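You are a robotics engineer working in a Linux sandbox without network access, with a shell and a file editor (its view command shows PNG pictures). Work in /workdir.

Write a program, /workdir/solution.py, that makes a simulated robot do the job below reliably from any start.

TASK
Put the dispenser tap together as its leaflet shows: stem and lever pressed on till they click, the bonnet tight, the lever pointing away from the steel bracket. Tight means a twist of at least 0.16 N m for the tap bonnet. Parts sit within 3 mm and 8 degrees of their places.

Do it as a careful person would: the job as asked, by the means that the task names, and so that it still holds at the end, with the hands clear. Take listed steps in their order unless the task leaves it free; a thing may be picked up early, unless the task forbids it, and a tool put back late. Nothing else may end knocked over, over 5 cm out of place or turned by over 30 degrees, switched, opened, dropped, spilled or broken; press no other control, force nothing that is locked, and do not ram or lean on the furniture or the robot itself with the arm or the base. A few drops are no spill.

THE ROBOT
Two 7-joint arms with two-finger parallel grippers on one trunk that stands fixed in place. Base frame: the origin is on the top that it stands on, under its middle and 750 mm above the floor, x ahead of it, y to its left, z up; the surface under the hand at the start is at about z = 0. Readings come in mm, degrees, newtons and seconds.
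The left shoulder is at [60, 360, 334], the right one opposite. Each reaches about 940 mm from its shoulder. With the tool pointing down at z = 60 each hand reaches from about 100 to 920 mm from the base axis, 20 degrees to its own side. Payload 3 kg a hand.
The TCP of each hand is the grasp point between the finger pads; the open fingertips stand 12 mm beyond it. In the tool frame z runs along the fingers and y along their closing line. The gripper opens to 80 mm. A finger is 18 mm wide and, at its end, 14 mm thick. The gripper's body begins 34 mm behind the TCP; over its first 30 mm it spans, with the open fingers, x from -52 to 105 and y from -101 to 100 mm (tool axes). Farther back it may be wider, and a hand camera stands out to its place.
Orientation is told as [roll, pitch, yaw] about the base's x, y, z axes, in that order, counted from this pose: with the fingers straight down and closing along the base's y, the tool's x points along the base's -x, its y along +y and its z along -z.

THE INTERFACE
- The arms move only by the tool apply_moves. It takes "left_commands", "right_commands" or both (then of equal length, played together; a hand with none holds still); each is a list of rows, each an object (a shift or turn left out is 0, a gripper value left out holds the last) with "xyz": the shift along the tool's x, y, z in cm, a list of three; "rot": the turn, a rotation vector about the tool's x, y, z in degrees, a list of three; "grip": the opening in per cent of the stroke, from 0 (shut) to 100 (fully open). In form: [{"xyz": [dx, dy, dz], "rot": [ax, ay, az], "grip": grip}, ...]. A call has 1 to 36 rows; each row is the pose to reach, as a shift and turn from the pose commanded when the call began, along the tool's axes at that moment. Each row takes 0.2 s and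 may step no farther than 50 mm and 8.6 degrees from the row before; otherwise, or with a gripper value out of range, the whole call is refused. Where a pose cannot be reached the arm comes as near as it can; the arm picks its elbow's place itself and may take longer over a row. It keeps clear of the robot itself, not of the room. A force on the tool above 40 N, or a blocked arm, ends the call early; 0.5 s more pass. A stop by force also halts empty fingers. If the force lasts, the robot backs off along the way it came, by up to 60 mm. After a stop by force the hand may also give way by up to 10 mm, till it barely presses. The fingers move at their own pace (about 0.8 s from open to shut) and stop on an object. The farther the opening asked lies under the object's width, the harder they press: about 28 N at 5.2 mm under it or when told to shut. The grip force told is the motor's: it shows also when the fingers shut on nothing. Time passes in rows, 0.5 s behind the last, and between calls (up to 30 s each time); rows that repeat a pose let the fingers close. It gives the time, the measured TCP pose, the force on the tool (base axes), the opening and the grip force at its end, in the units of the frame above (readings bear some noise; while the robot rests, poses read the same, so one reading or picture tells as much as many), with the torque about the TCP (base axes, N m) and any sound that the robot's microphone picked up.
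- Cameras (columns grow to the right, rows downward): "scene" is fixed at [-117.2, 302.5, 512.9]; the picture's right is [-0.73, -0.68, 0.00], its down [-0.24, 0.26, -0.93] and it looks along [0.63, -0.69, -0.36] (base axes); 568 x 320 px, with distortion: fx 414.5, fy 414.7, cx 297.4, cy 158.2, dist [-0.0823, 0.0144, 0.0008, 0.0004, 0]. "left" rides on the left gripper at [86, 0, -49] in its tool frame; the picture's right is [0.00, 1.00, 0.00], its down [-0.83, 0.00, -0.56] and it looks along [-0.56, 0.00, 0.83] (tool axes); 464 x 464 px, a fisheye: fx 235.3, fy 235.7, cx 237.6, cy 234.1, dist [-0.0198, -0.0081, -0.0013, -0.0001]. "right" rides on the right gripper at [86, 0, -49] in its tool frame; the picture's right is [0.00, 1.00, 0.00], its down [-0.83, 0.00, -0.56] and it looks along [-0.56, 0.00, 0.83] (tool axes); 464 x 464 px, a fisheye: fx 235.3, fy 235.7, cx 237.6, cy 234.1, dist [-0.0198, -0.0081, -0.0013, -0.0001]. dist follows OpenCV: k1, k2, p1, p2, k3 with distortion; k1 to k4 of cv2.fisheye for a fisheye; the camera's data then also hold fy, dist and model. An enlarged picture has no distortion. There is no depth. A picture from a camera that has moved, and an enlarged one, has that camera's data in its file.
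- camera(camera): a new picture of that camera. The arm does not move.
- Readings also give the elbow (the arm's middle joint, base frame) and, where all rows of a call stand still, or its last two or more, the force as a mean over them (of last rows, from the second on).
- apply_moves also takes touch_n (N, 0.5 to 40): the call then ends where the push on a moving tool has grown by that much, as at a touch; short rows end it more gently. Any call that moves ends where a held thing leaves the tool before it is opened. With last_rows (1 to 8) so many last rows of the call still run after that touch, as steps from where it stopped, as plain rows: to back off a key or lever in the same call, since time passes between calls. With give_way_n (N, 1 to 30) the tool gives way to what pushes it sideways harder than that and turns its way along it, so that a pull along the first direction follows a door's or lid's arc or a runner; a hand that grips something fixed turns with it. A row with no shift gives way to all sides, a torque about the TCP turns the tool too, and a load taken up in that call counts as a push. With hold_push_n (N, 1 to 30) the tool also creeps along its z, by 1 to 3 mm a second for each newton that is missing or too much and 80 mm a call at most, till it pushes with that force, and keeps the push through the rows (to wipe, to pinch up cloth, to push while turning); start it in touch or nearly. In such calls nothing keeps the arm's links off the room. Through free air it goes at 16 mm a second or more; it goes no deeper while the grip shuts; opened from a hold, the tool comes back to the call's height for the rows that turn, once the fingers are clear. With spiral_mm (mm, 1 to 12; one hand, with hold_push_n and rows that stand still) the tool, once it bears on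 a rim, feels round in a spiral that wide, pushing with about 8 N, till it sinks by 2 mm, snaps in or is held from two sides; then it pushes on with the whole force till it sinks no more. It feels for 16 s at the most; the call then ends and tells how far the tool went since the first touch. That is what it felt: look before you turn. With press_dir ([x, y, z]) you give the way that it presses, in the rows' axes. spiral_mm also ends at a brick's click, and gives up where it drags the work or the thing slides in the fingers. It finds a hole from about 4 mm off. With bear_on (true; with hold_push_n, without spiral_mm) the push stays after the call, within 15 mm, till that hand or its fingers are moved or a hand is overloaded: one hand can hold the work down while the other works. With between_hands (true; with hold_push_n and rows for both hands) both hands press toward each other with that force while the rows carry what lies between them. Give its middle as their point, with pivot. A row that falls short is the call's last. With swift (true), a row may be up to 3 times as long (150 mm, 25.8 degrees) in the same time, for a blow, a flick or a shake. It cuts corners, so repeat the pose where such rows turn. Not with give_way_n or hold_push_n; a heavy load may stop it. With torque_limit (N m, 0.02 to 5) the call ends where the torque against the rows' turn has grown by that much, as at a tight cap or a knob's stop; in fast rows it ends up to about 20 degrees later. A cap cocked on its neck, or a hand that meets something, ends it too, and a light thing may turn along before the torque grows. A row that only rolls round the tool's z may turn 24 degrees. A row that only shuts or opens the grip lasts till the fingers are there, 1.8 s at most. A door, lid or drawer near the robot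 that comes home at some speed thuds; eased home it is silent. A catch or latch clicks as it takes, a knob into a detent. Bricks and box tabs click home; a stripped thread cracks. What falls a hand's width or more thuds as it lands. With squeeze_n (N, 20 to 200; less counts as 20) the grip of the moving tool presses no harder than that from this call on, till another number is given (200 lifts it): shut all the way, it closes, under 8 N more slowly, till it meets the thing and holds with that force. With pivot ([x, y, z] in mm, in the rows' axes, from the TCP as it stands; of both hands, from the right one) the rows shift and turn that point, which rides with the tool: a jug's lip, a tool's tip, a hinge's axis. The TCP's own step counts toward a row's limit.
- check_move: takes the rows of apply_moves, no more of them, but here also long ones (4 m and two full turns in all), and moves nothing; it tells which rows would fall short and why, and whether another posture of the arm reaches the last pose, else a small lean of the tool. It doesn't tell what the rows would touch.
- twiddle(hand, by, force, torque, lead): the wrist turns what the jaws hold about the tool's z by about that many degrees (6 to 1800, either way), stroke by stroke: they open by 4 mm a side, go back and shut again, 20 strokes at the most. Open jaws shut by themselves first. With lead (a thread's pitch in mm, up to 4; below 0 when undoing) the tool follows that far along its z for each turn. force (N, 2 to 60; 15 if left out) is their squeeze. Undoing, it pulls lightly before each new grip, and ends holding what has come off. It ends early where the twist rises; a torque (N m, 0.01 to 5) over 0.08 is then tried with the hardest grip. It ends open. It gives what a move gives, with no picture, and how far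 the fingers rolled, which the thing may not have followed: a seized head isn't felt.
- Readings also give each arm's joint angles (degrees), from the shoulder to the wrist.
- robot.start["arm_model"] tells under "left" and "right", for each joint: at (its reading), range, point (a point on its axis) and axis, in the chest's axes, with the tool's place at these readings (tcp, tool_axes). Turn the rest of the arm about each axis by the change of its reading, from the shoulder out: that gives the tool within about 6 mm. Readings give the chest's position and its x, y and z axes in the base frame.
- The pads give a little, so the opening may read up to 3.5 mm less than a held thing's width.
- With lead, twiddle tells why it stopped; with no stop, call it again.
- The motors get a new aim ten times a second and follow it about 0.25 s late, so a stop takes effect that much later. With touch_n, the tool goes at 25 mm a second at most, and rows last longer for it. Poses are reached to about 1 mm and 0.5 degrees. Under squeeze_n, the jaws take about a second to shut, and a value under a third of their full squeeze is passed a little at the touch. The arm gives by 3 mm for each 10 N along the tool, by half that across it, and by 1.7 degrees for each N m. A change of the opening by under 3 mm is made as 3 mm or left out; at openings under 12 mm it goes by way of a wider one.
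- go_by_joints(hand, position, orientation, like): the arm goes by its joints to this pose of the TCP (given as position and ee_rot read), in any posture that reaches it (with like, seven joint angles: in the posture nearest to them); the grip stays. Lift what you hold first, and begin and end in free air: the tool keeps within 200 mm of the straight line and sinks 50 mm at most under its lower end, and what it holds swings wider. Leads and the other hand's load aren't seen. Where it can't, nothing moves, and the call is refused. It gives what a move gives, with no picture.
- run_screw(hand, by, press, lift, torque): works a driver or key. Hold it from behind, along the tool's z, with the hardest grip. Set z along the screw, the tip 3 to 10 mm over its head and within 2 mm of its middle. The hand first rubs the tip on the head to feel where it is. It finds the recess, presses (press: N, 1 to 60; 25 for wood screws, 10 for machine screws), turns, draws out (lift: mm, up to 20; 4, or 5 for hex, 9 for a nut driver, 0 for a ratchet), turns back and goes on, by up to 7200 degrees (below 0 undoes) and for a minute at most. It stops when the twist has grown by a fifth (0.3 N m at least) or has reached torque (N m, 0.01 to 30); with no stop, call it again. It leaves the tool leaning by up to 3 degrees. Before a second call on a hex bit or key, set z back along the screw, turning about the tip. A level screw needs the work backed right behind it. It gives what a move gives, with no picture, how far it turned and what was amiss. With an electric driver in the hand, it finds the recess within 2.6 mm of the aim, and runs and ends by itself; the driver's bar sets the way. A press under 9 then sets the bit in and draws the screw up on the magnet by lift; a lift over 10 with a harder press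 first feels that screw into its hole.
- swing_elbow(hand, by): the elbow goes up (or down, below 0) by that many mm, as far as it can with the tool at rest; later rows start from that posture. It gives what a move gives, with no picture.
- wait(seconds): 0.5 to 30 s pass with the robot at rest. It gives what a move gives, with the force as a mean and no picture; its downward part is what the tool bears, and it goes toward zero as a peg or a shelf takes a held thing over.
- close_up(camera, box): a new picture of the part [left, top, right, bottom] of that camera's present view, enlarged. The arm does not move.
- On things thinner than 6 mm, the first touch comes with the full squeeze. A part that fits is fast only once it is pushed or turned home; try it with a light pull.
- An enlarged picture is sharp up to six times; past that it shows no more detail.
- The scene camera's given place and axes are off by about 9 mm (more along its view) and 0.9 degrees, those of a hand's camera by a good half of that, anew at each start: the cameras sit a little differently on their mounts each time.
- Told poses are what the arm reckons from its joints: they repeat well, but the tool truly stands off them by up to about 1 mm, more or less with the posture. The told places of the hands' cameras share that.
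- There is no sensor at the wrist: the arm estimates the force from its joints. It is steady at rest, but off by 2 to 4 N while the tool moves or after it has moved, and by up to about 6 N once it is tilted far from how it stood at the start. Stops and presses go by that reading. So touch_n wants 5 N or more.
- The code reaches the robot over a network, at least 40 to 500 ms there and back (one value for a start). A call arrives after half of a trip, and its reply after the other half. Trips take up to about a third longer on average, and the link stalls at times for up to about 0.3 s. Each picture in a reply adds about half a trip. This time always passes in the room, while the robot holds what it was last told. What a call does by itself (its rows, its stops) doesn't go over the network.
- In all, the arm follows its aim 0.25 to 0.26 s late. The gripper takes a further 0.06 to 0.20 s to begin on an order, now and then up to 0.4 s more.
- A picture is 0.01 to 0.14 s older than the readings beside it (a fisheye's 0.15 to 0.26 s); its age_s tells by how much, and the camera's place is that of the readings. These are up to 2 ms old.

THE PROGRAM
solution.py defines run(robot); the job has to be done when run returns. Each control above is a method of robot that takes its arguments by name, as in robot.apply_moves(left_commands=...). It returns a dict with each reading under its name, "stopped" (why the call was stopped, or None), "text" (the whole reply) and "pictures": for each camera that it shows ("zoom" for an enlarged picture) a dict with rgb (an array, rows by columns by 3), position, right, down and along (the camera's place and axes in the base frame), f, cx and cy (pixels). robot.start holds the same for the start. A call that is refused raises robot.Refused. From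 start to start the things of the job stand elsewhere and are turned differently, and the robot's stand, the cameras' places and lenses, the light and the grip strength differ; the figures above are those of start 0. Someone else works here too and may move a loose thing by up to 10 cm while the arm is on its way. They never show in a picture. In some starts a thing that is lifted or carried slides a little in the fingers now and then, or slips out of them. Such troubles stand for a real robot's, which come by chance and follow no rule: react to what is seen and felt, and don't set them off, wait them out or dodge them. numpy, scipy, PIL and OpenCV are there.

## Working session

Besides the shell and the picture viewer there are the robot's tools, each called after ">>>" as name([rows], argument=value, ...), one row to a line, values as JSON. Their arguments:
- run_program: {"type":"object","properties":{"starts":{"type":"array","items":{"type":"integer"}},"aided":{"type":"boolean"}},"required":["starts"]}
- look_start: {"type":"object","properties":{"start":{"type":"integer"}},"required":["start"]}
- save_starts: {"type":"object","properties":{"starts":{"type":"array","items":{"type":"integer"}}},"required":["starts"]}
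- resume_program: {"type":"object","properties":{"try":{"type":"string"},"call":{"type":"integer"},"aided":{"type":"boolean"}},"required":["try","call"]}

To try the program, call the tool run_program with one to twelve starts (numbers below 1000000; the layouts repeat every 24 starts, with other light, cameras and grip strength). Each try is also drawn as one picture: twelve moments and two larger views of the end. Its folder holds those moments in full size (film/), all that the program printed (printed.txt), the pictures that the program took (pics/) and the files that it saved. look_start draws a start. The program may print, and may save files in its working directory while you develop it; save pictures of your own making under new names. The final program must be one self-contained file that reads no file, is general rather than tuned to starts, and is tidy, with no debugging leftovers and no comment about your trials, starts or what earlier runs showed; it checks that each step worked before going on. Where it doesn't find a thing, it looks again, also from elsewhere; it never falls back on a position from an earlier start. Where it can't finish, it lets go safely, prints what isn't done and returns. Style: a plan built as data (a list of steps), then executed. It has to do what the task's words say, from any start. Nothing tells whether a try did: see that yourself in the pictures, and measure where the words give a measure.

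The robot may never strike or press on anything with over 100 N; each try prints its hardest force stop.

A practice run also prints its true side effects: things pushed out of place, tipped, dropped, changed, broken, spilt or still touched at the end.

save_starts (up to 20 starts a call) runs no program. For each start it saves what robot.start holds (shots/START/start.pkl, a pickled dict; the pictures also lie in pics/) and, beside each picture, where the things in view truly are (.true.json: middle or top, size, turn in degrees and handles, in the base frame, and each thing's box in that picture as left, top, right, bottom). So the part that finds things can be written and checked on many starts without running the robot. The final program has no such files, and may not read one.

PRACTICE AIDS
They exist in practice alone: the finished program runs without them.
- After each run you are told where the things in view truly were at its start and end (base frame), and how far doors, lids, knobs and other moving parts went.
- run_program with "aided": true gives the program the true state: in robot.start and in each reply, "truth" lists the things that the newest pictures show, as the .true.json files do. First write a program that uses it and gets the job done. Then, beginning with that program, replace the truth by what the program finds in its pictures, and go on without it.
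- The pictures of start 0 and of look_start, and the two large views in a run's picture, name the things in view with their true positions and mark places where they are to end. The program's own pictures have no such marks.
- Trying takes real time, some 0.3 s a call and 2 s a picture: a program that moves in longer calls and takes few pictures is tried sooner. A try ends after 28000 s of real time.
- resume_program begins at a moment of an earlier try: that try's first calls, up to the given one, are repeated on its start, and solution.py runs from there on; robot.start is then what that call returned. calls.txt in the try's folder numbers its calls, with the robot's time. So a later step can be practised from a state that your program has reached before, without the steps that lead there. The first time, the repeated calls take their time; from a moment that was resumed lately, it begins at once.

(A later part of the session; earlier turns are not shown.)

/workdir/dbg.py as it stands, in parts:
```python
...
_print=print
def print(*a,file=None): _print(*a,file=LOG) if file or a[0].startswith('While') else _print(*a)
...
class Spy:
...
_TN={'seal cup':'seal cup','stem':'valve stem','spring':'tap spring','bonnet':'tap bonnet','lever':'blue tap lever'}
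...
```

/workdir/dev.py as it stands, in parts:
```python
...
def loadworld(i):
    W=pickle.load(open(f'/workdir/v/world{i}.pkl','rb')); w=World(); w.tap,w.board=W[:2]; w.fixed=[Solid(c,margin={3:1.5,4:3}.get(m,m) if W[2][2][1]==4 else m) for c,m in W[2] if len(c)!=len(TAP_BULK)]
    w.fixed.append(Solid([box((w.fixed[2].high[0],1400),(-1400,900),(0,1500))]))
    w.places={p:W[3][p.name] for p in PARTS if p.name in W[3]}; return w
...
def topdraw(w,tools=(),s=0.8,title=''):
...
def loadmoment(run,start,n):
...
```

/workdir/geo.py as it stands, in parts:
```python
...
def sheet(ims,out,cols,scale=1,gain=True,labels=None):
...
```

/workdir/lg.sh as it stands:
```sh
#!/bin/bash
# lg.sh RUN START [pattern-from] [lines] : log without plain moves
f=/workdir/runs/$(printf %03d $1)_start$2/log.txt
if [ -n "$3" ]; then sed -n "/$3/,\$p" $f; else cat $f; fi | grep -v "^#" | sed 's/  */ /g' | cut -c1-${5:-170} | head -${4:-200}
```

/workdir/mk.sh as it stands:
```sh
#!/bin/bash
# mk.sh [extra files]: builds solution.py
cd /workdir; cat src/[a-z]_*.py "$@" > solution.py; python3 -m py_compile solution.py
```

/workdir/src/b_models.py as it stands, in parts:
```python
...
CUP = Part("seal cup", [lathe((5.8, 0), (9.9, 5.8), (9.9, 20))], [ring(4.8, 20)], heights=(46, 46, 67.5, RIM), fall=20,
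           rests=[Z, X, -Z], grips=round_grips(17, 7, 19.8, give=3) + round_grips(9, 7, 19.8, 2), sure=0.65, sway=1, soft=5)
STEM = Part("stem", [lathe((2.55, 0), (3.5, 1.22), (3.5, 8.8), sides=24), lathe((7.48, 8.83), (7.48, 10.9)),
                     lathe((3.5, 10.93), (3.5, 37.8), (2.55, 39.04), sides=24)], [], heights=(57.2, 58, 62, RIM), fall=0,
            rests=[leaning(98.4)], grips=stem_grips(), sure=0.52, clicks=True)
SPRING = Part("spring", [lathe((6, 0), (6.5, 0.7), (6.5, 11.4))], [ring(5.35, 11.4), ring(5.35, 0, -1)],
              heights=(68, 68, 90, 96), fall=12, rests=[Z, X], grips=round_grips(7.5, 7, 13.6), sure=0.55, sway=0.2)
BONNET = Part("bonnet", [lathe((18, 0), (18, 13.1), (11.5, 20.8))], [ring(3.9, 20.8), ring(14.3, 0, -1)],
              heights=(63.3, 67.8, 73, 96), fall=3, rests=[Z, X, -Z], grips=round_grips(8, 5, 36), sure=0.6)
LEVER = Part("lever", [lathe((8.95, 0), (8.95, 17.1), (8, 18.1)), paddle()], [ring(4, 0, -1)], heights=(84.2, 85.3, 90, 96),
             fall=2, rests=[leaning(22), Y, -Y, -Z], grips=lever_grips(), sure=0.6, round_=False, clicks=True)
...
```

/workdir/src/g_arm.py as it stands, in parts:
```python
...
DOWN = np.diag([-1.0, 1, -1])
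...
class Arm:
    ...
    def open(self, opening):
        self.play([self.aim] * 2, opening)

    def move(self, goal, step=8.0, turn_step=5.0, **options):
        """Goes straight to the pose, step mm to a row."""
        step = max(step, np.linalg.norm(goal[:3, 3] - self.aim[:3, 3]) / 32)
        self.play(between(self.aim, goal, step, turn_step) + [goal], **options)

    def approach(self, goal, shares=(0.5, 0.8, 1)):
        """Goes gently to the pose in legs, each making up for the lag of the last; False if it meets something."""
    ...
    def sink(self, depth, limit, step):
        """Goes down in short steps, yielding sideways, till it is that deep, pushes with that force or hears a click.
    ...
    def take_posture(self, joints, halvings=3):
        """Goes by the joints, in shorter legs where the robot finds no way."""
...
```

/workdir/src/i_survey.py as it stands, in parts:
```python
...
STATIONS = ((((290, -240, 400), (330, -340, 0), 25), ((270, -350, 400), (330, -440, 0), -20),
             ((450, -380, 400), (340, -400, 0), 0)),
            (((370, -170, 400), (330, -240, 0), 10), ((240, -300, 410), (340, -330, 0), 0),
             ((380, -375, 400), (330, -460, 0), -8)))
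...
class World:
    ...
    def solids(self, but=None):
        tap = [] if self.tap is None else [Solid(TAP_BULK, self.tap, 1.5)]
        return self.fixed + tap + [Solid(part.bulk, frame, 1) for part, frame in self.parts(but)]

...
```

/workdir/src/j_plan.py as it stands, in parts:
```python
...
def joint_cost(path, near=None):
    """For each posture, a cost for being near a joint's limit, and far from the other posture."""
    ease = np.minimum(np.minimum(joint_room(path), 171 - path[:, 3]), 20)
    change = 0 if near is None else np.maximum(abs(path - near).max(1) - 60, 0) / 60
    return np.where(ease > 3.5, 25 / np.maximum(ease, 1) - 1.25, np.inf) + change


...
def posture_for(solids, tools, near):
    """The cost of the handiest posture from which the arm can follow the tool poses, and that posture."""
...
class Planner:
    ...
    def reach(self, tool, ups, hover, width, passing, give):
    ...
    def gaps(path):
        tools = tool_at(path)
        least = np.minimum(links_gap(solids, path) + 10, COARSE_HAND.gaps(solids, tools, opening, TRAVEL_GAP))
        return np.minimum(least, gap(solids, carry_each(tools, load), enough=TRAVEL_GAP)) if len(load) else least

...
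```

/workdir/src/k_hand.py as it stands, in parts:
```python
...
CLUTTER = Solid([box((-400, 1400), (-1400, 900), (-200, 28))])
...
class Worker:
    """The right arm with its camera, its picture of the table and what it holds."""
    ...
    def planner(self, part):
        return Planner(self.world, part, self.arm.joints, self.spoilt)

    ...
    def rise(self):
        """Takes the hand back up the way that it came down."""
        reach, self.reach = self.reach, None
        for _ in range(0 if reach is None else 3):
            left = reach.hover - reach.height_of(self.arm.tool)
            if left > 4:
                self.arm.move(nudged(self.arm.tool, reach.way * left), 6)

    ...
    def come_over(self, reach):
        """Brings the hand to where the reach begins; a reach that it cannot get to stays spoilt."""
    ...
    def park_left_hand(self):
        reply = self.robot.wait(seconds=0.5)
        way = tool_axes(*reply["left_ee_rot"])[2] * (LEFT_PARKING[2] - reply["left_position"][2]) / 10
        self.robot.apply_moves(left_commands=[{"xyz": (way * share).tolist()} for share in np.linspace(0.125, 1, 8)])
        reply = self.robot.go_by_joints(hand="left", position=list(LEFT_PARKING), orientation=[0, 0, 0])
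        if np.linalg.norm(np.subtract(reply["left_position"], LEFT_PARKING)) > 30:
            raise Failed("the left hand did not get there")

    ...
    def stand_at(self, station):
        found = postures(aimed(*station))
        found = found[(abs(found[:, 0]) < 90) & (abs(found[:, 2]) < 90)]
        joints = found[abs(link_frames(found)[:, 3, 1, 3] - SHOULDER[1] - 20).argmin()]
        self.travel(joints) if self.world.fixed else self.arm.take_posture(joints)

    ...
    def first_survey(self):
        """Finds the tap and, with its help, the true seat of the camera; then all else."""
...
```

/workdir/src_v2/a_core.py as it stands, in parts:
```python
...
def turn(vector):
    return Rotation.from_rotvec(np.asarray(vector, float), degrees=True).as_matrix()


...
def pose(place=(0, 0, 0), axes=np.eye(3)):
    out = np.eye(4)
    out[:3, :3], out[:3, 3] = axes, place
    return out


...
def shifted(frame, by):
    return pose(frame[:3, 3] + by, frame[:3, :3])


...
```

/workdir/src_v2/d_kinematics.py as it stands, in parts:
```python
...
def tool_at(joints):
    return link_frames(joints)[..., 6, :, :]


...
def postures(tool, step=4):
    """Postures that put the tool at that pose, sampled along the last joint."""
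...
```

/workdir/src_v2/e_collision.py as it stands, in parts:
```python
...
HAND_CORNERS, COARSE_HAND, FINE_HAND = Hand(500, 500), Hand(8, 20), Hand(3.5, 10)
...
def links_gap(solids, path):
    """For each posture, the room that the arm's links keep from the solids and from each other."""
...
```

```bash
cd /workdir && cat src/d_kinematics.py | sed -n 1,86p; cat > t11.py <<'E'
from dev import *
w,v,o=loadmoment(28,71,0)
S=w.solids()+[CLUTTER]
for q in ([56,25,-40,136,24,66,38],[60,29,-46,144,32,55,47],[63,25,-44,145,32,54,49],[60,24,-43,149,35,46,49],[65,30,-64,161,55,14,56],[57,26,-56,164,41,-1,73]):
    q=np.array(q,float); T=tool_at(q)
    print(q,T[:3,3],T[:3,2],T[:3,1],[round(float(COARSE_HAND.gaps([s],[T],65,99)[0])) for s in S],links_gap(S,q[None]))
E
python3 t11.py; grep -n "^3[5-9] \|^4[0-3] " runs/028_start71/calls.txt | cut -c1-300
```

```text
# ---------------------------------------------------------------- the right arm's kinematics

SHOULDER = np.array([60.0, -360, 334])
LINKS = np.array([SHOULDER, (0, 0, 0), (0, 0, 316), (82.5, 0, 0), (-82.5, 0, 384), (0, 0, 0), (-88, 0, 207)])
JOINT_AXES = (2, 1, 2, 1, 2, 1, 2)
JOINT_RANGE = np.array([(-164, 164), (-99, 99), (-164, 164), (6, 174), (-164, 164), (-33, 179), (-209, 119)])


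def about(axis, radians):
    """A stack of turns about one coordinate axis."""
    i, j = (axis + 1) % 3, (axis + 2) % 3
    out = np.zeros(np.shape(radians) + (3, 3))
    out[..., axis, axis] = 1
    out[..., i, i] = out[..., j, j] = np.cos(radians)
    out[..., j, i] = np.sin(radians)
    out[..., i, j] = -out[..., j, i]
    return out


def link_frames(joints):
    """The poses of the seven links for each posture; the last one is the tool's."""
    joints = np.radians(joints)
    frames = np.zeros(joints.shape + (4, 4))
    frames[..., 3, 3] = 1
    place, axes = np.zeros(3), np.eye(3)
    for i, (link, axis) in enumerate(zip(LINKS, JOINT_AXES)):
        place = place + axes @ link
        axes = axes @ about(axis, joints[..., i])
        frames[..., i, :3, :3], frames[..., i, :3, 3] = axes, place
    return frames


def tool_at(joints):
    return link_frames(joints)[..., 6, :, :]


def joint_room(joints):
    """Degrees left to the nearest joint limit."""
    return np.minimum(joints - JOINT_RANGE[:, 0], JOINT_RANGE[:, 1] - joints).min(-1)


def postures(tool, step=4):
    """Postures that put the tool at that pose, sampled along the last joint."""
    q7 = np.radians(np.arange(*JOINT_RANGE[6], step)).repeat(2)
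    branch = np.resize([1, -1], len(q7))
    wrist_axes = tool[:3, :3] @ about(2, -q7)
    reach = SHOULDER - tool[:3, 3] + wrist_axes @ LINKS[6]
    upper, lower = LINKS[2] + LINKS[3], LINKS[4]
    a, b, far = np.linalg.norm(upper), np.linalg.norm(lower), np.linalg.norm(reach, axis=1)
    with np.errstate(invalid="ignore"):
        q4 = np.radians(angle(upper, lower)) + np.arccos((far ** 2 - a * a - b * b) / (2 * a * b))
        back = -about(1, -q4) @ upper - lower
        x, y, z = np.einsum("nji,nj->in", wrist_axes, reach)
        q6 = branch * np.arccos(back[:, 2] / np.hypot(x, z)) - np.arctan2(x, z)
    q5 = np.arctan2(0, back[:, 0]) - np.arctan2(y, np.cos(q6) * x + np.sin(q6) * z)
    m = wrist_axes @ (about(1, q4) @ about(2, q5) @ about(1, q6)).transpose(0, 2, 1)
    q1, q3 = np.arctan2(m[:, 1, 2], m[:, 0, 2]), np.arctan2(m[:, 2, 1], -m[:, 2, 0])
    q2 = np.arctan2(np.hypot(m[:, 0, 2], m[:, 1, 2]), m[:, 2, 2])
    found = np.degrees(np.r_[np.c_[q1, q2, q3, q4, q5, q6, q7], np.c_[q1 + np.pi, -q2, q3 + np.pi, q4, q5, q6, q7]])
    middle = JOINT_RANGE.mean(1)
    found = wrap(found - middle) + middle
    return found[joint_room(found) > 0]


def between(start, goal, step, turn_step):
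    """Poses along the straight way from one pose to another, the goal included."""
    way = difference(start, goal)
    count = int(max(np.linalg.norm(way[:3]) / step, np.linalg.norm(way[3:]) / turn_step)) + 1
    return [nudged(start, way * (i + 1) / count) for i in range(count)]


def follow(joints, tools):
    """The postures that the arm takes, with the least joint motion, along a row of tool poses."""
    path = []
    for tool in tools:
        for _ in range(3):
            frames = link_frames(joints)
            axes = frames[np.arange(7), :3, JOINT_AXES]
            slopes = np.c_[np.cross(axes, frames[6, :3, 3] - frames[:, :3, 3]) / 300, axes].T
            gap = np.r_[(tool[:3, 3] - frames[6, :3, 3]) / 300,
                        np.radians(turn_of(tool[:3, :3] @ frames[6, :3, :3].T))]
            joints = joints + np.degrees(slopes.T @ np.linalg.solve(slopes @ slopes.T + 1e-4 * np.eye(6), gap))
        path.append(joints)
[ 56.  25. -40. 136.  24.  66.  38.] [ 401.56 -253.48   72.89] [-0.61 -0.04 -0.79] [ 0.53  0.73 -0.44] [40, 99, -56, 99, 90, 99, 63, 4, 99, 99, 99, 61, 12] [-67.67]
[ 60.  29. -46. 144.  32.  55.  47.] [ 378.83 -303.34   35.6 ] [-0.54 -0.02 -0.84] [ 0.75  0.45 -0.49] [1, 99, -51, 99, 99, 99, 14, 16, 90, 84, 99, 26, -27] [-49.21]
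[ 63.  25. -44. 145.  32.  54.  49.] [ 372.94 -261.54   44.21] [-0.53 -0.01 -0.85] [ 0.73  0.5  -0.46] [11, 99, -42, 99, 99, 99, 36, 3, 97, 86, 99, 45, -17] [-37.66]
[ 60.  24. -43. 149.  35.  46.  49.] [ 372.33 -285.56   33.03] [-0.45  0.02 -0.89] [ 0.81  0.43 -0.4 ] [2, 99, -39, 99, 99, 99, 22, 15, 82, 72, 99, 28, -26] [-16.96]
[ 65.  30. -64. 161.  55.  14.  56.] [ 382.29 -500.6    70.67] [-0.04 -0.27 -0.96] [ 0.96 -0.28  0.04] [55, 1, 17, 99, 99, 99, 41, 99, 65, 99, 69, 60, 27] [25.29]
[ 57.  26. -56. 164.  41.  -1.  73.] [ 392.57 -504.35   72.39] [ 0.05 -0.37 -0.93] [ 0.94 -0.31  0.17] [51, 3, 20, 99, 99, 99, 38, 99, 68, 99, 62, 51, 23] [38.52]
35:35 45.4 s apply_moves
36:36 47.3 s go_by_joints
37:37 49.0 s go_by_joints
38:38 50.4 s go_by_joints
39:39 61.0 s apply_moves
40:40 62.4 s go_by_joints
41:41 74.6 s apply_moves
42:42 75.8 s go_by_joints
43:43 77.0 s go_by_joints
```

```bash
cd /workdir && cat > t11.py <<'E'
from dev import *
ims=[]
for i in range(24):
    w=loadworld(i); ims.append(topdraw(w,s=0.55,title=i))
sheet(ims,'v/m1.png',6,gain=False)
E
python3 t11.py; ./lg.sh 28 70 "STEP put the spring" 26 170
```

```text
STEP put the spring over the stem call 202 cpu 56
PICK spring cost 37 point [ 4. -0.4 5.7] w 12.36210488425003 rough pitch 68 lean 23 goal [ 422.8 -607. 16.9] open 23.0 q [ 38. 37. -53. 149. 42. 8. 48.] 10s
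 o16 look spring mid [ 420. -615.7 6.5] tilt 90.0 az 1 yaw -96.5 sup 0.72 TRUE [420.0, -616.0, 6.0] tilt 0
PICK spring cost 37 point [4.6 0.2 5.7] w 13.84506072011511 rough pitch 62 lean 29 goal [ 420.9 -612.6 17.2] open 24.2 q [ 34. 34. -57. 152. -9. 6. 94.] 8s
 o17 look spring mid [ 420. -617.3 6.5] tilt 90.0 az -3 yaw -19.6 sup 0.24 TRUE [496.0, -570.0, 6.0] tilt 0
While trying to put the spring over the stem: the spring is not where it was
SURVEY tap [ 338.2 -314.6 -0.5] board [ 349.5 -494.5 -1.2] 
 lever mid [ 327.4 -357.2 5.9] tilt 21.9 az 63 yaw 63.4 TRUE [327.0, -357.0, 7.0] tilt 17 
 bonnet mid [ 271.5 -607.4 10.4] tilt 0.0 az -67 yaw 2.9 TRUE [270.0, -608.0, 10.0] tilt 0 
 spring mid [ 497.6 -570.4 5.7] tilt 0.0 az -66 yaw 0.6 TRUE [496.0, -570.0, 6.0] tilt 0
PICK NONE spring mid [ 497.6 -570.4 5.7] tilt 0.0 az -66 yaw 0.6
While trying to put the spring over the stem: the hand has no room round the spring
SURVEY tap [ 338.2 -314.6 -0.5] board [ 349.1 -494.3 -1.2] 
 lever mid [ 327.1 -356.9 5.9] tilt 21.9 az 64 yaw 63.8 TRUE [327.0, -357.0, 7.0] tilt 17 
 bonnet mid [ 271.5 -607. 10.3] tilt 0.0 az -32 yaw 1.3 TRUE [270.0, -608.0, 10.0] tilt 0 
 spring mid [ 494.4 -567.4 5.7] tilt 0.0 az 154 yaw -0.6 TRUE [496.0, -570.0, 6.0] tilt 0
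PICK spring cost 78 point [-10.4 -0.6 11.7] w 12.347363902332894 rough pitch -18 lean 19 goal [ 479.7 -537.2 17. ] open 79.5 q [-46. 21. 20. 154. -1. -11. -32.] 11s
 o18 look spring mid [ 496.2 -570.6 5.7] tilt 0.0 az -139 yaw 5.8 sup 0.85 TRUE [496.0, -570.0, 6.0] tilt 0
 o19 look spring mid [ 497. -570.9 5.8] tilt 0.0 az -145 yaw 1.0 sup 0.79 TRUE [496.0, -570.0, 6.0] tilt 0
PICK NONE spring mid [ 497. -570.9 5.8] tilt 0.0 az -145 yaw -0.6
While trying to put the spring over the stem: the hand has no room round the spring
SURVEY tap [ 338.2 -314.6 -0.5] board [ 349.2 -494.4 -1.1] 
 lever mid [ 327.2 -356.9 6. ] tilt 21.9 az 64 yaw 63.6 TRUE [327.0, -357.0, 7.0] tilt 17 
 bonnet mid [ 271.8 -607.2 10.4] tilt 0.0 az -90 yaw 2.3 TRUE [270.0, -608.0, 10.0] tilt 0 
 spring mid [ 494.4 -567.6 5.8] tilt 0.0 az -89 yaw 2.2 TRUE [496.0, -570.0, 6.0] tilt 0
PICK NONE spring mid [ 494.4 -567.6 5.8] tilt 0.0 az -89 yaw 2.2
```

View /workdir/v/m1.png

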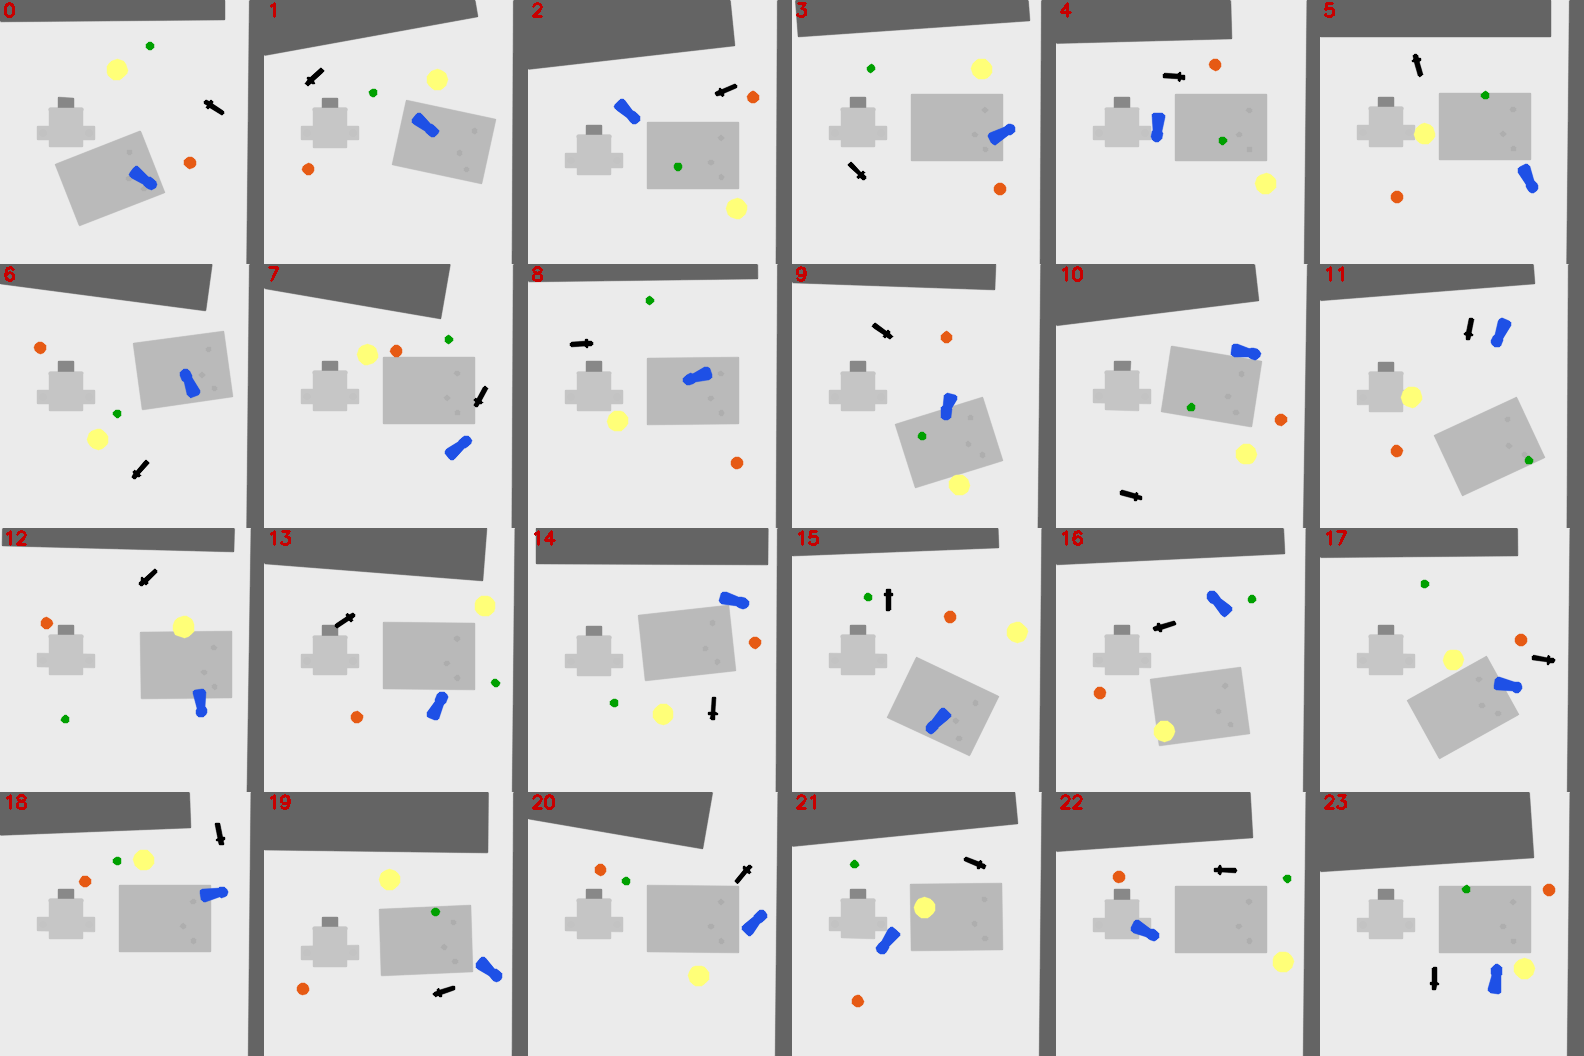

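```bash
cd /workdir && cat > tdrag.py <<'E'


def run(robot):
    robot=Spy(robot); w=Worker(robot); WK.append(w); arm=w.arm
    w.park_left_hand()
    def truth(part):
        robot.camera(camera='right'); robot.camera(camera='scene'); t=robot.truth[_TN[part.name]]; return np.array(t['centre'],float),t
    w.stand_at(STATIONS[0][0])
    for part,top in ((BONNET,20.8),(SPRING,11.4),(CUP,20),(STEM,9),(LEVER,15)):
        for pitch,yc,d,force in ((0,4,-X,6),(30,4,X,6),(30,7,-Y,6),(0,7,Y,10)):
            c,t=truth(part)
            lvl=14 if c[2]>17 else 0
            R=DOWN@turn(pitch*Y)
            tip=np.array([6.5*np.sign(pitch)*(1 if (R@[1,0,0])[2]*np.sign(pitch)<0 else -1),yc,12])
            goal=pose(np.r_[c[:2],lvl+top]-R@tip,R)
            f=postures(shifted(goal,70*Z)); f=f[joint_cost(f,arm.joints).argmin()]
            arm.take_posture(f); arm.open(0); arm.move(shifted(goal,8*Z)); 
            push=arm.sink(16,force,1.0); z=arm.tool[2,3]-goal[2,3]
            a=arm.tool[:3,3].copy()
            arm.move(shifted(arm.aim,30*d),3); F=arm.force.copy(); b=arm.tool[:3,3].copy()
            arm.move(shifted(arm.tool,10*Z),3); arm.move(shifted(arm.tool,70*Z)); arm.open(80)
            c2,t2=truth(part)
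            _print(part.name,'pitch',pitch,'yc',yc,'push %.1f z %.1f'%(push,z),'hand',(b-a).round(),'F',F,'part',c2-c,'tilt',t.get('tilt'),t2.get('tilt'),'yaw',t.get('yaw'),t2.get('yaw'))
E
./mk.sh dbg.py tdrag.py
```

```text
(no output)
```

>>> run_program(starts=[8], aided=true)

```text
start 8: the program crashed; ended at 30 s after 19 calls; force stops 0; side effects: tap bonnet is still touched; picture: runs/029_start8/film.png
truly, at the start (base frame, mm): seal cup middle [218.0, -575.0, 10.0], turned -53.0 degrees; tap spring middle [513.0, -416.0, 6.0], turned 151.0 degrees; valve stem middle [435.0, -292.0, 6.0], turned 148.0 degrees; tap bonnet middle [294.0, -358.0, 10.0], turned 75.0 degrees; blue tap lever middle [374.0, -502.0, 20.0], turned 19.0 degrees; mill spindle middle [403.0, -95.0, 68.0], turned -90.0 degrees; spring collar middle [403.0, -41.0, 18.0], turned -90.0 degrees; mill spring middle [403.0, 13.0, 20.0], turned -90.0 degrees; domed nut middle [346.0, -98.0, 23.0], turned -90.0 degrees; thumb nut middle [346.0, -44.0, 21.0], turned -90.0 degrees; grind ring middle [406.0, 67.0, 21.0], turned -90.0 degrees; thumb nut middle [346.0, 9.0, 21.0], turned -90.0 degrees; mill parts board middle [348.0, -15.0, 11.0], turned -90.0 degrees; dispenser tap leaflet middle [645.0, -400.0, 133.0], turned -89.0 degrees; crank knob middle [290.0, -70.0, 29.0], turned -90.0 degrees; tap parts board middle [348.0, -495.0, 13.0], turned -90.0 degrees
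truly, at the end (base frame, mm): tap spring middle [513.0, -416.0, 6.0], turned 151.0 degrees; valve stem middle [435.0, -292.0, 6.0], turned 148.0 degrees; tap bonnet middle [284.0, -359.0, 10.0], turned 76.0 degrees; blue tap lever middle [374.0, -502.0, 20.0], turned 19.0 degrees; tap parts board middle [348.0, -495.0, 13.0], turned -90.0 degrees; domed nut middle [346.0, -98.0, 23.0], turned -90.0 degrees; mill spindle middle [403.0, -95.0, 68.0], turned -90.0 degrees; thumb nut middle [346.0, -44.0, 21.0], turned -90.0 degrees; hand mill leaflet middle [642.0, 230.0, 133.0], turned -90.0 degrees; spring collar middle [403.0, -41.0, 18.0], turned -90.0 degrees; mill parts board middle [348.0, -15.0, 11.0], turned -90.0 degrees; dispenser tap leaflet middle [645.0, -400.0, 133.0], turned -89.0 degrees; thumb nut middle [346.0, 9.0, 21.0], turned -90.0 degrees; mill case middle [333.0, 200.0, 69.0], turned -90.0 degrees; mill spring middle [403.0, 13.0, 20.0], turned -90.0 degrees; ring burr middle [423.0, 355.0, 9.0], turned -90.0 degrees
Traceback (most recent call last):
  File "solution.py", line 2176, in run
    arm.move(shifted(arm.aim,30*d),3); F=arm.force.copy(); b=arm.tool[:3,3].copy()
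    ~~~~~~~~^^^^^^^^^^^^^^^^^^^^^^^^^
  File "solution.py", line 726, in move
    self.play(between(self.aim, goal, step, turn_step) + [goal], **options)
    ~~~~~~~~~^^^^^^^^^^^^^^^^^^^^^^^^^^^^^^^^^^^^^^^^^^^^^^^^^^^^^^^^^^^^^^
  File "solution.py", line 718, in play
    self.note(self.robot.apply_moves(right_commands=rows, **options), tools[-1])
    ~~~~~~~~~^^^^^^^^^^^^^^^^^^^^^^^^^^^^^^^^^^^^^^^^^^^^^^^^^^^^^^^^^^^^^^^^^^^
  File "solution.py", line 712, in note
    raise Failed("the arm cannot get there")
<run_path>.Failed: the arm cannot get there
```

```bash
cd /workdir && cat runs/029_start8/log.txt | tail -12 | cut -c1-150; cat > tdrag.py <<'E'


def run(robot):
    robot=Spy(robot); w=Worker(robot); WK.append(w); arm=w.arm
    w.park_left_hand()
    def truth(part):
        robot.camera(camera='right'); t=robot.truth[_TN[part.name]]; return np.array(t['centre'],float),t
    w.stand_at(STATIONS[0][0]); robot.camera(camera='scene')
    for part,top in ((BONNET,20.8),(SPRING,11.4),(CUP,20),(STEM,9),(LEVER,15)):
        for pitch,yc,d,force in ((0,4,-X,6),(-25,4,X,6),(-25,7,-Y,6),(0,7,Y,10)):
          try:
            c,t=truth(part)
            lvl=14 if c[2]>17 else 0
            R=turn(YAW[part.name]*Z)@DOWN@turn(pitch*Y)
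            tip=np.array([6.5*abs(np.sign(pitch))*(1 if R[2,0]<0 else -1),yc,12])
            goal=pose(np.r_[c[:2],lvl+top]-R@tip,R)
            f=posture_for([],[shifted(goal,70*Z),shifted(goal,35*Z),goal,shifted(goal,30*d)],arm.joints)[1]
            arm.move(shifted(arm.tool,max(160-arm.tool[2,3],0)*Z)); arm.take_posture(f); arm.open(0); arm.move(shifted(goal,8*Z)); 
            push=arm.sink(16,force,1.0); z=arm.tool[2,3]-goal[2,3]
            a=arm.tool[:3,3].copy()
            arm.move(shifted(arm.aim,30*d),3); F=arm.force.copy(); b=arm.tool[:3,3].copy()
            arm.move(shifted(arm.tool,10*Z),3); arm.move(shifted(arm.tool,70*Z)); arm.open(80)
            c2,t2=truth(part)
            _print(part.name,'pitch',pitch,'yc',yc,'push %.1f z %.1f'%(push,z),'hand',(b-a).round(),'F',F,'part',c2-c,'tilt',t.get('tilt'),t2.get('tilt'),'yaw',t.get('yaw'),t2.get('yaw'))
          except Exception as e: _print(part.name,'failed',repr(e)[:80])
YAW={'bonnet':0,'spring':0,'seal cup':0,'stem':0,'lever':0}
E
./mk.sh dbg.py tdrag.py
```

```text
#9 t18 ap 9  [ 294.1 -362.3   40.8]  F [0.2 1.7 0.2] -0.11 op 0.0 20   
#10 t19 ap 2  [ 293.9 -362.5   39.9]  F [-0.2  2.3  0.5] -0.19 op 0.0 20   
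#11 t20 ap 2  [ 293.8 -362.3   38.7]  F [-0.1  2.4  1. ] 0.04 op 0.0 21   
#12 t21 ap 2  [ 293.4 -362.6   37.6]  F [0.2 2.5 1.4] -0.03 op 0.0 20   
#13 t22 ap 2  [ 293.8 -362.5   36.7]  F [-0.1  2.   2. ] -0.04 op 0.0 21   
#14 t23 ap 2  [ 293.6 -362.5   35.9]  F [0.1 1.7 2. ] 0.0 op 0.0 20   
#15 t24 ap 2  [ 293.7 -362.5   34.8]  F [0.2 1.5 2.4] 0.03 op 0.0 20   
#16 t26 ap 2  [ 293.9 -362.6   33.7]  F [-0.2  1.7  2.3] 0.15 op 0.0 20   
#17 t27 ap 2  [ 293.8 -362.1   32.8]  F [-0.2  1.3  2.5] 0.1 op 0.0 20   
#18 t28 ap 2  [ 293.9 -362.1   32.8]  F [0.3 1.  8.3] 0.11 op 0.0 20   
SUNK push 8.1 
#19 t30 ap 12  [ 271.8 -362.2   33. ]  F [2.8 1.1 5.5] 0.01 op 0.0 21   right hand out of reach, approached as far as the arm can: row 10 (row 10: the
```

>>> run_program(starts=[16], aided=true)

```text
start 16: the program ran to its end; ended at 255 s after 185 calls; force stops 10, the hardest at 45 N; side effects: none; picture: runs/030_start16/film.png
truly, at the start (base frame, mm): seal cup middle [279.0, -174.0, 10.0], turned 60.0 degrees; tap spring middle [449.0, -449.0, 6.0], turned 170.0 degrees; valve stem middle [401.0, -292.0, 6.0], turned -19.0 degrees; tap bonnet middle [209.0, -291.0, 24.0], turned -17.0 degrees; blue tap lever middle [442.0, -391.0, 6.0], turned -46.0 degrees; mill spindle middle [403.0, 5.0, 68.0], turned -90.0 degrees; dispenser tap leaflet middle [616.0, -295.0, 133.0], turned -87.0 degrees; spring collar middle [403.0, 59.0, 18.0], turned -90.0 degrees; domed nut middle [346.0, 2.0, 23.0], turned -90.0 degrees; tap parts board middle [254.0, -356.0, 13.0], turned -82.0 degrees; mill spring middle [403.0, 113.0, 20.0], turned -90.0 degrees; thumb nut middle [346.0, 56.0, 21.0], turned -90.0 degrees; thumb nut middle [346.0, 109.0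, 21.0], turned -90.0 degrees; grind ring middle [406.0, 167.0, 21.0], turned -90.0 degrees; mill parts board middle [348.0, 85.0, 11.0], turned -90.0 degrees; crank knob middle [290.0, 30.0, 29.0], turned -90.0 degrees
truly, at the end (base frame, mm): seal cup middle [294.0, -169.0, 10.0], turned 85.0 degrees; tap spring middle [449.0, -449.0, 6.0], turned 170.0 degrees; valve stem middle [401.0, -292.0, 6.0], turned -15.0 degrees; tap bonnet middle [209.0, -291.0, 24.0], turned -17.0 degrees; blue tap lever middle [442.0, -391.0, 6.0], turned -46.0 degrees; tap parts board middle [254.0, -356.0, 13.0], turned -82.0 degrees; dispenser tap leaflet middle [616.0, -295.0, 133.0], turned -87.0 degrees; mill spindle middle [403.0, 5.0, 68.0], turned -90.0 degrees; domed nut middle [346.0, 2.0, 23.0], turned -90.0 degrees; hand mill leaflet middle [642.0, 330.0, 133.0], turned -90.0 degrees; crank knob middle [290.0, 30.0, 29.0], turned -90.0 degrees; thumb nut middle [346.0, 56.0, 21.0], turned -90.0 degrees; spring collar middle [403.0, 59.0, 18.0], turned -90.0 degrees; mill case middle [333.0, 300.0, 69.0], turned -90.0 degrees; grind ring middle [406.0, 167.0, 21.0], turned -90.0 degrees; mill parts board middle [348.0, 85.0, 11.0], turned -90.0 degrees
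bonnet failed TypeError('loop of ufunc does not support argument 0 of type NoneType which has 
bonnet failed TypeError('loop of ufunc does not support argument 0 of type NoneType which has 
bonnet failed TypeError('loop of ufunc does not support argument 0 of type NoneType which has 
bonnet failed TypeError('loop of ufunc does not support argument 0 of type NoneType which has 
spring pitch 0 yc 4 push 1.1 z 52.9 hand [-30.  -0.   0.] F [ 2.3  1.7 -0.9] part [0. 0. 0.] tilt 0 0 yaw 170.0 170.0
spring failed Failed('the arm was stopped on its way')
spring pitch -25 yc 7 push 1.6 z 47.1 hand [ 1. -2. -3.] F [-0.3 -0.2 -0.9] part [0. 0. 0.] tilt 0 0 yaw 170.0 170.0
spring failed Failed('the arm was stopped on its way')
seal cup failed Failed('the arm was stopped on its way')
seal cup pitch -25 yc 4 push 7.8 z -3.3 hand [31. -0. -3.] F [-1.7 -0.5 -0.5] part [9. 1. 0.] tilt 0 57 yaw 60.0 73.0
seal cup pitch -25 yc 7 push 6.3 z -0.8 hand [  0. -30.  -2.] F [-1.6  1.3 -1.3] part [  4. -12.   0.] tilt 57 90 yaw 73.0 85.0
seal cup pitch 0 yc 7 push 10.5 z -5.1 hand [ 2. 30.  0.] F [2.1 0.4 8.7] part [ 2. 16.  0.] tilt 90 90 yaw 85.0 85.0
stem failed Failed('the arm cannot get there')
stem failed Failed('the arm cannot get there')
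stem pitch -25 yc 7 push 7.5 z 14.6 hand [-0. -1.  0.] F [-1.5 -0.8 -1.3] part [0. 0. 0.] tilt 98 98 yaw -19.0 -19.0
stem pitch 0 yc 7 push 10.3 z 5.2 hand [1. 9. 0.] F [-1.3  2.7 -0.1] part [0. 0. 0.] tilt 98 98 yaw -19.0 -15.0
lever failed Failed('the arm cannot get there')
lever failed Failed('the arm cannot get there')
lever failed Failed('the arm cannot get there')
lever failed Failed('the arm cannot get there')
```

```bash
cd /workdir && cat > tdrag.py <<'E'


def run(robot):
    robot=Spy(robot); w=Worker(robot); WK.append(w); arm=w.arm
    w.park_left_hand(); w.first_survey()
    def truth(part):
        robot.camera(camera='right'); t=robot.truth[_TN[part.name]]; return np.array(t['centre'],float),t
    for part,top,tests in TESTS:
        for pitch,yc,d,force in tests:
          try:
            c,t=truth(part)
            P=w.planner(part); opts=[]
            for yaw in range(0,360,30):
                R=turn(yaw*Z)@DOWN@turn(pitch*Y)
                if pitch and (R[:,2]@d)*SIGN>-0.3*abs(np.sin(np.radians(pitch)))*2: continue
                tip=np.array([(6.5 if abs(pitch)<43 else 8.8)*abs(np.sign(pitch))*(1 if R[2,0]<0 else -1),yc,12 if abs(pitch)<43 else 9.5])
                goal=pose(np.r_[c[:2],top]-R@tip,R)
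                cost,r=P.reach(goal,[Z],45,0,0,0.1)
                if r is not None and FINE_HAND.gaps(P.solids,[shifted(goal,30*d)],0,3)[0]>1 and posture_for(P.solids,[shifted(goal,30*d),shifted(goal,15*d),goal],r.joints)[0]<5: opts.append((cost,r))
            r=min(opts,key=first)[1]; w.come_over(r); arm.open(0); arm.approach(shifted(r.goal,4*Z))
            push=arm.sink(12,force,0.7); z=arm.tool[2,3]-r.goal[2,3]
            a=arm.tool[:3,3].copy(); F=[]
            for _ in range(3): arm.move(shifted(arm.aim,8*d),2); F.append(arm.force.round())
            b=arm.tool[:3,3].copy()
            arm.move(shifted(arm.tool,10*Z),3); w.rise(); arm.open(80)
            c2,t2=truth(part); w.world.places[part]=shifted(w.world.places[part],(c2-c)*(1,1,0))
            _print(part.name,'pitch',pitch,'yc',yc,'push %.1f z %.1f'%(push,z),'hand',(b-a).round(),'F',*F,'part',c2-c,'tilt',t.get('tilt'),t2.get('tilt'),'yaw',t.get('yaw'),t2.get('yaw'))
          except Exception as e: _print(part.name,'failed',repr(e)[:80])
SIGN=1
T4=((0,4,-X,4),(0,0,X,8),(25,4,-X,4),(25,0,X,8),(50,4,-X,4))
TESTS=((BONNET,20.8,T4),(SPRING,11.4,T4),(CUP,20,T4))
E
./mk.sh dbg.py tdrag.py
```

```text
(no output)
```

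>>> run_program(starts=[0], aided=true)

```text
start 0: the program ran to its end; ended at 255 s after 224 calls; force stops 2, the hardest at 40 N; side effects: none; picture: runs/031_start0/film.png
truly, at the start (base frame, mm): seal cup middle [284.0, -540.0, 10.0], turned 161.0 degrees; tap spring middle [496.0, -467.0, 6.0], turned 37.0 degrees; valve stem middle [385.0, -584.0, 6.0], turned -176.0 degrees; tap bonnet middle [453.0, -408.0, 10.0], turned -152.0 degrees; blue tap lever middle [255.0, -455.0, 20.0], turned 144.0 degrees; mill spindle middle [403.0, -95.0, 68.0], turned -90.0 degrees; tap parts board middle [256.0, -394.0, 13.0], turned -69.0 degrees; spring collar middle [403.0, -41.0, 18.0], turned -90.0 degrees; mill spring middle [403.0, 13.0, 20.0], turned -90.0 degrees; grind ring middle [406.0, 67.0, 21.0], turned -90.0 degrees; domed nut middle [346.0, -98.0, 23.0], turned -90.0 degrees; thumb nut middle [346.0, -44.0, 21.0], turned -90.0 degrees; thumb nut middle [346.0, 9.0, 21.0], turned -90.0 degrees; mill parts board middle [348.0, -15.0, 11.0], turned -90.0 degrees; cone burr middle [342.0, 65.0, 23.0], turned -90.0 degrees; crank knob middle [290.0, -70.0, 29.0], turned -90.0 degrees
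truly, at the end (base frame, mm): seal cup middle [293.0, -542.0, 10.0], turned 149.0 degrees; tap spring middle [474.0, -465.0, 6.0], turned 33.0 degrees; valve stem middle [385.0, -584.0, 6.0], turned -176.0 degrees; tap bonnet middle [474.0, -330.0, 10.0], turned -150.0 degrees; blue tap lever middle [255.0, -455.0, 20.0], turned 144.0 degrees; tap parts board middle [256.0, -394.0, 13.0], turned -69.0 degrees; hand mill leaflet middle [642.0, 230.0, 133.0], turned -90.0 degrees; dispenser tap leaflet middle [637.0, -391.0, 133.0], turned -89.0 degrees; mill case middle [333.0, 200.0, 69.0], turned -90.0 degrees; ring burr middle [423.0, 355.0, 9.0], turned -90.0 degrees; grind ring middle [406.0, 67.0, 21.0], turned -90.0 degrees; domed nut middle [346.0, -98.0, 23.0], turned -90.0 degrees; cone burr middle [342.0, 65.0, 23.0], turned -90.0 degrees
bonnet pitch 0 yc 4 push -0.2 z -8.4 hand [-23.  -0.  -0.] F [ 0.  0. -0.] [-2.  1. -2.] [ 0. -2. -1.] part [19. 78.  0.] tilt 0 0 yaw -152.0 -150.0
bonnet pitch 0 yc 0 push 11.0 z 0.1 hand [19.  0.  0.] F [-1. -0.  0.] [-2. -0.  1.] [-1.  0. -0.] part [2. 0. 0.] tilt 0 0 yaw -150.0 -150.0
bonnet failed ValueError('min() iterable argument is empty')
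bonnet failed ValueError('min() iterable argument is empty')
bonnet failed ValueError('min() iterable argument is empty')
spring pitch 0 yc 4 push 4.8 z 1.1 hand [-23.  -1.   0.] F [ 1. -0.  4.] [2. 1. 7.] [ 1. -1.  5.] part [-22.   0.   0.] tilt 0 0 yaw 37.0 37.0
spring pitch 0 yc 0 push 10.0 z 1.0 hand [20.  0.  0.] F [-1.  0.  2.] [-2.  0. -0.] [-3. -0. -0.] part [ 4. -1.  0.] tilt 0 0 yaw 37.0 37.0
spring pitch 25 yc 4 push 5.1 z 2.3 hand [-24.   0.  -2.] F [ 1. -2.  6.] [-1. -0. -1.] [-1. -1.  1.] part [-2.  0.  0.] tilt 0 0 yaw 37.0 36.0
spring failed ValueError('min() iterable argument is empty')
spring pitch 50 yc 4 push 6.3 z 2.7 hand [-24.  -0.  -2.] F [ 1. -2.  8.] [-1. -3.  7.] [-1. -3. -1.] part [-2.  3.  0.] tilt 0 0 yaw 36.0 33.0
seal cup failed ValueError('setting an array element with a sequence. The requested array has an
seal cup failed ValueError('setting an array element with a sequence. The requested array has an
seal cup failed ValueError('min() iterable argument is empty')
seal cup pitch 25 yc 0 push 10.1 z -3.4 hand [25. -0. -1.] F [-3.  8. 12.] [-3.  4.  9.] [-2.  2.  4.] part [ 9. -2.  0.] tilt 0 57 yaw 161.0 149.0
seal cup failed ValueError('min() iterable argument is empty')
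```

```bash
cd /workdir && grep -n -A5 "SUNK" runs/031_start0/log.txt | sed 's/  */ /g' | cut -c1-190 | sed -n 7,48p
```

```text
--
64:SUNK push 11.0 
65-#86 t86 ap 6 [ 475.4 -329.9 33.4] [63,32,-47,145,65,26,-42] F [-1. -0.1 0.2] 0.05 op 0.0 0 STOP stopped in row 4 : the force on the tool passed its limit at 40 N (the 
66-#87 t88 ap 6 [ 483.1 -329.8 33. ] F [-1.8 -0.1 0.7] 0.09 op 0.0 0 
67-#88 t89 ap 6 [ 491.4 -329.9 33. ] F [-1.2 0.1 -0.5] 0.2 op 0.0 0 
68-#89 t91 ap 5 [ 491.6 -330. 42.2] F [-1.7 -1.3 -0.6] 0.09 op 0.0 0 
69-#90 t93 ap 7 [ 491.7 -329.6 76.9] F [-1.8 0.8 -2.2] -0.03 op 0.0 0 
--
85:SUNK push 4.8 
86-#111 t114 ap 6 [ 489. -471.4 24.6] F [ 1.2 -0.4 4.1] -0.02 op 0.0 22 
87-#112 t116 ap 6 [ 481. -471.4 24.5] F [1.7 1.2 6.6] 0.03 op 0.0 22 
88-#113 t118 ap 6 [ 472.8 -471.6 24.5] F [ 0.9 -0.7 5.1] 0.09 op 0.0 22 
89-#114 t120 ap 6 [ 473.1 -471.4 34.5] F [-0.9 0.8 -0.5] 0.03 op 0.0 21 
90-#115 t121 ap 7 [ 473. -471.3 68. ] F [ 0.3 -0.8 -0.3] 0.06 op 0.0 22 
--
108:SUNK push 10.0 
109-#135 t143 ap 6 [ 478.7 -467.2 24.6] [44,37,-48,141,68,29,-62] F [-0.7 0.4 2.2] 0.04 op 0.0 0 STOP stopped in row 5 : the force on the tool passed its limit at 40 N (the 
110-#136 t145 ap 6 [ 486.8 -468. 24.4] F [-2.1 0.4 -0.2] -0.02 op 0.0 0 
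111-#137 t147 ap 6 [ 494.9 -467.5 24.6] F [-2.7 -0.5 -0.1] 0.0 op 0.0 0 
112-#138 t148 ap 5 [ 494.5 -467.9 33.9] F [-1.5 0.7 0.1] -0.08 op 0.0 0 
113-#139 t150 ap 7 [ 494.7 -468.4 67.9] F [-1.2 -0.5 -2.7] -0.02 op 0.0 0 
--
128:SUNK push 5.1 
129-#156 t174 ap 6 [ 469.4 -465.6 28.5] F [ 1.4 -1.7 5.9] 0.09 op 0.0 21 
130-#157 t175 ap 6 [ 460.2 -464.4 25.4] F [-1.3 -0.3 -1.4] -0.01 op 0.0 21 
131-#158 t177 ap 6 [ 452.5 -463.7 25.7] F [-1.2 -0.6 0.9] 0.05 op 0.0 21 
132-#159 t178 ap 5 [ 452.1 -463.7 35.9] F [ 0.1 -1.1 -1.4] -0.01 op 0.0 20 
133-#160 t180 ap 7 [ 451.5 -463.2 70.1] F [-1.7 1. -1.6] -0.16 op 0.0 21 
--
148:SUNK push 6.3 
149-#178 t201 ap 6 [ 465.4 -466.3 27.2] F [ 0.6 -1.9 7.5] 0.03 op 0.0 21 
150-#179 t203 ap 6 [ 456.8 -466.5 26.6] F [-0.9 -2.7 7. ] 0.02 op 0.0 21 
151-#180 t205 ap 6 [ 449. -465.8 25.4] F [-0.6 -2.7 -1.3] 0.08 op 0.0 21 
152-#181 t206 ap 5 [ 448.8 -465.5 36. ] F [-1.6 -1.9 -1.5] -0.06 op 0.0 21 
153-#182 t208 ap 7 [ 449.1 -464.8 69.5] F [-1.2 -1. 0.5] -0.02 op 0.0 21 
--
183:SUNK push 10.1 
184-#217 t246 ap 6 [ 292. -538. 30.] F [-3.3 8.2 12.4] 0.18 op 0.0 20 
185-#218 t247 ap 6 [ 300.8 -539.4 29.8] F [-2.7 4.1 9.3] 0.17 op 0.0 20 
186-#219 t249 ap 6 [ 309. -539.8 29.5] F [-1.6 1.7 4.4] 0.15 op 0.0 20 
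187-#220 t251 ap 6 [ 308.9 -539.1 39.6] F [-2.7 -0.7 -1.8] -0.06 op 0.0 20 
188-#221 t253 ap 8 [ 309.1 -539.1 78.3] F [-2.6 1. -2.7] 0.04 op 0.0 20 
```

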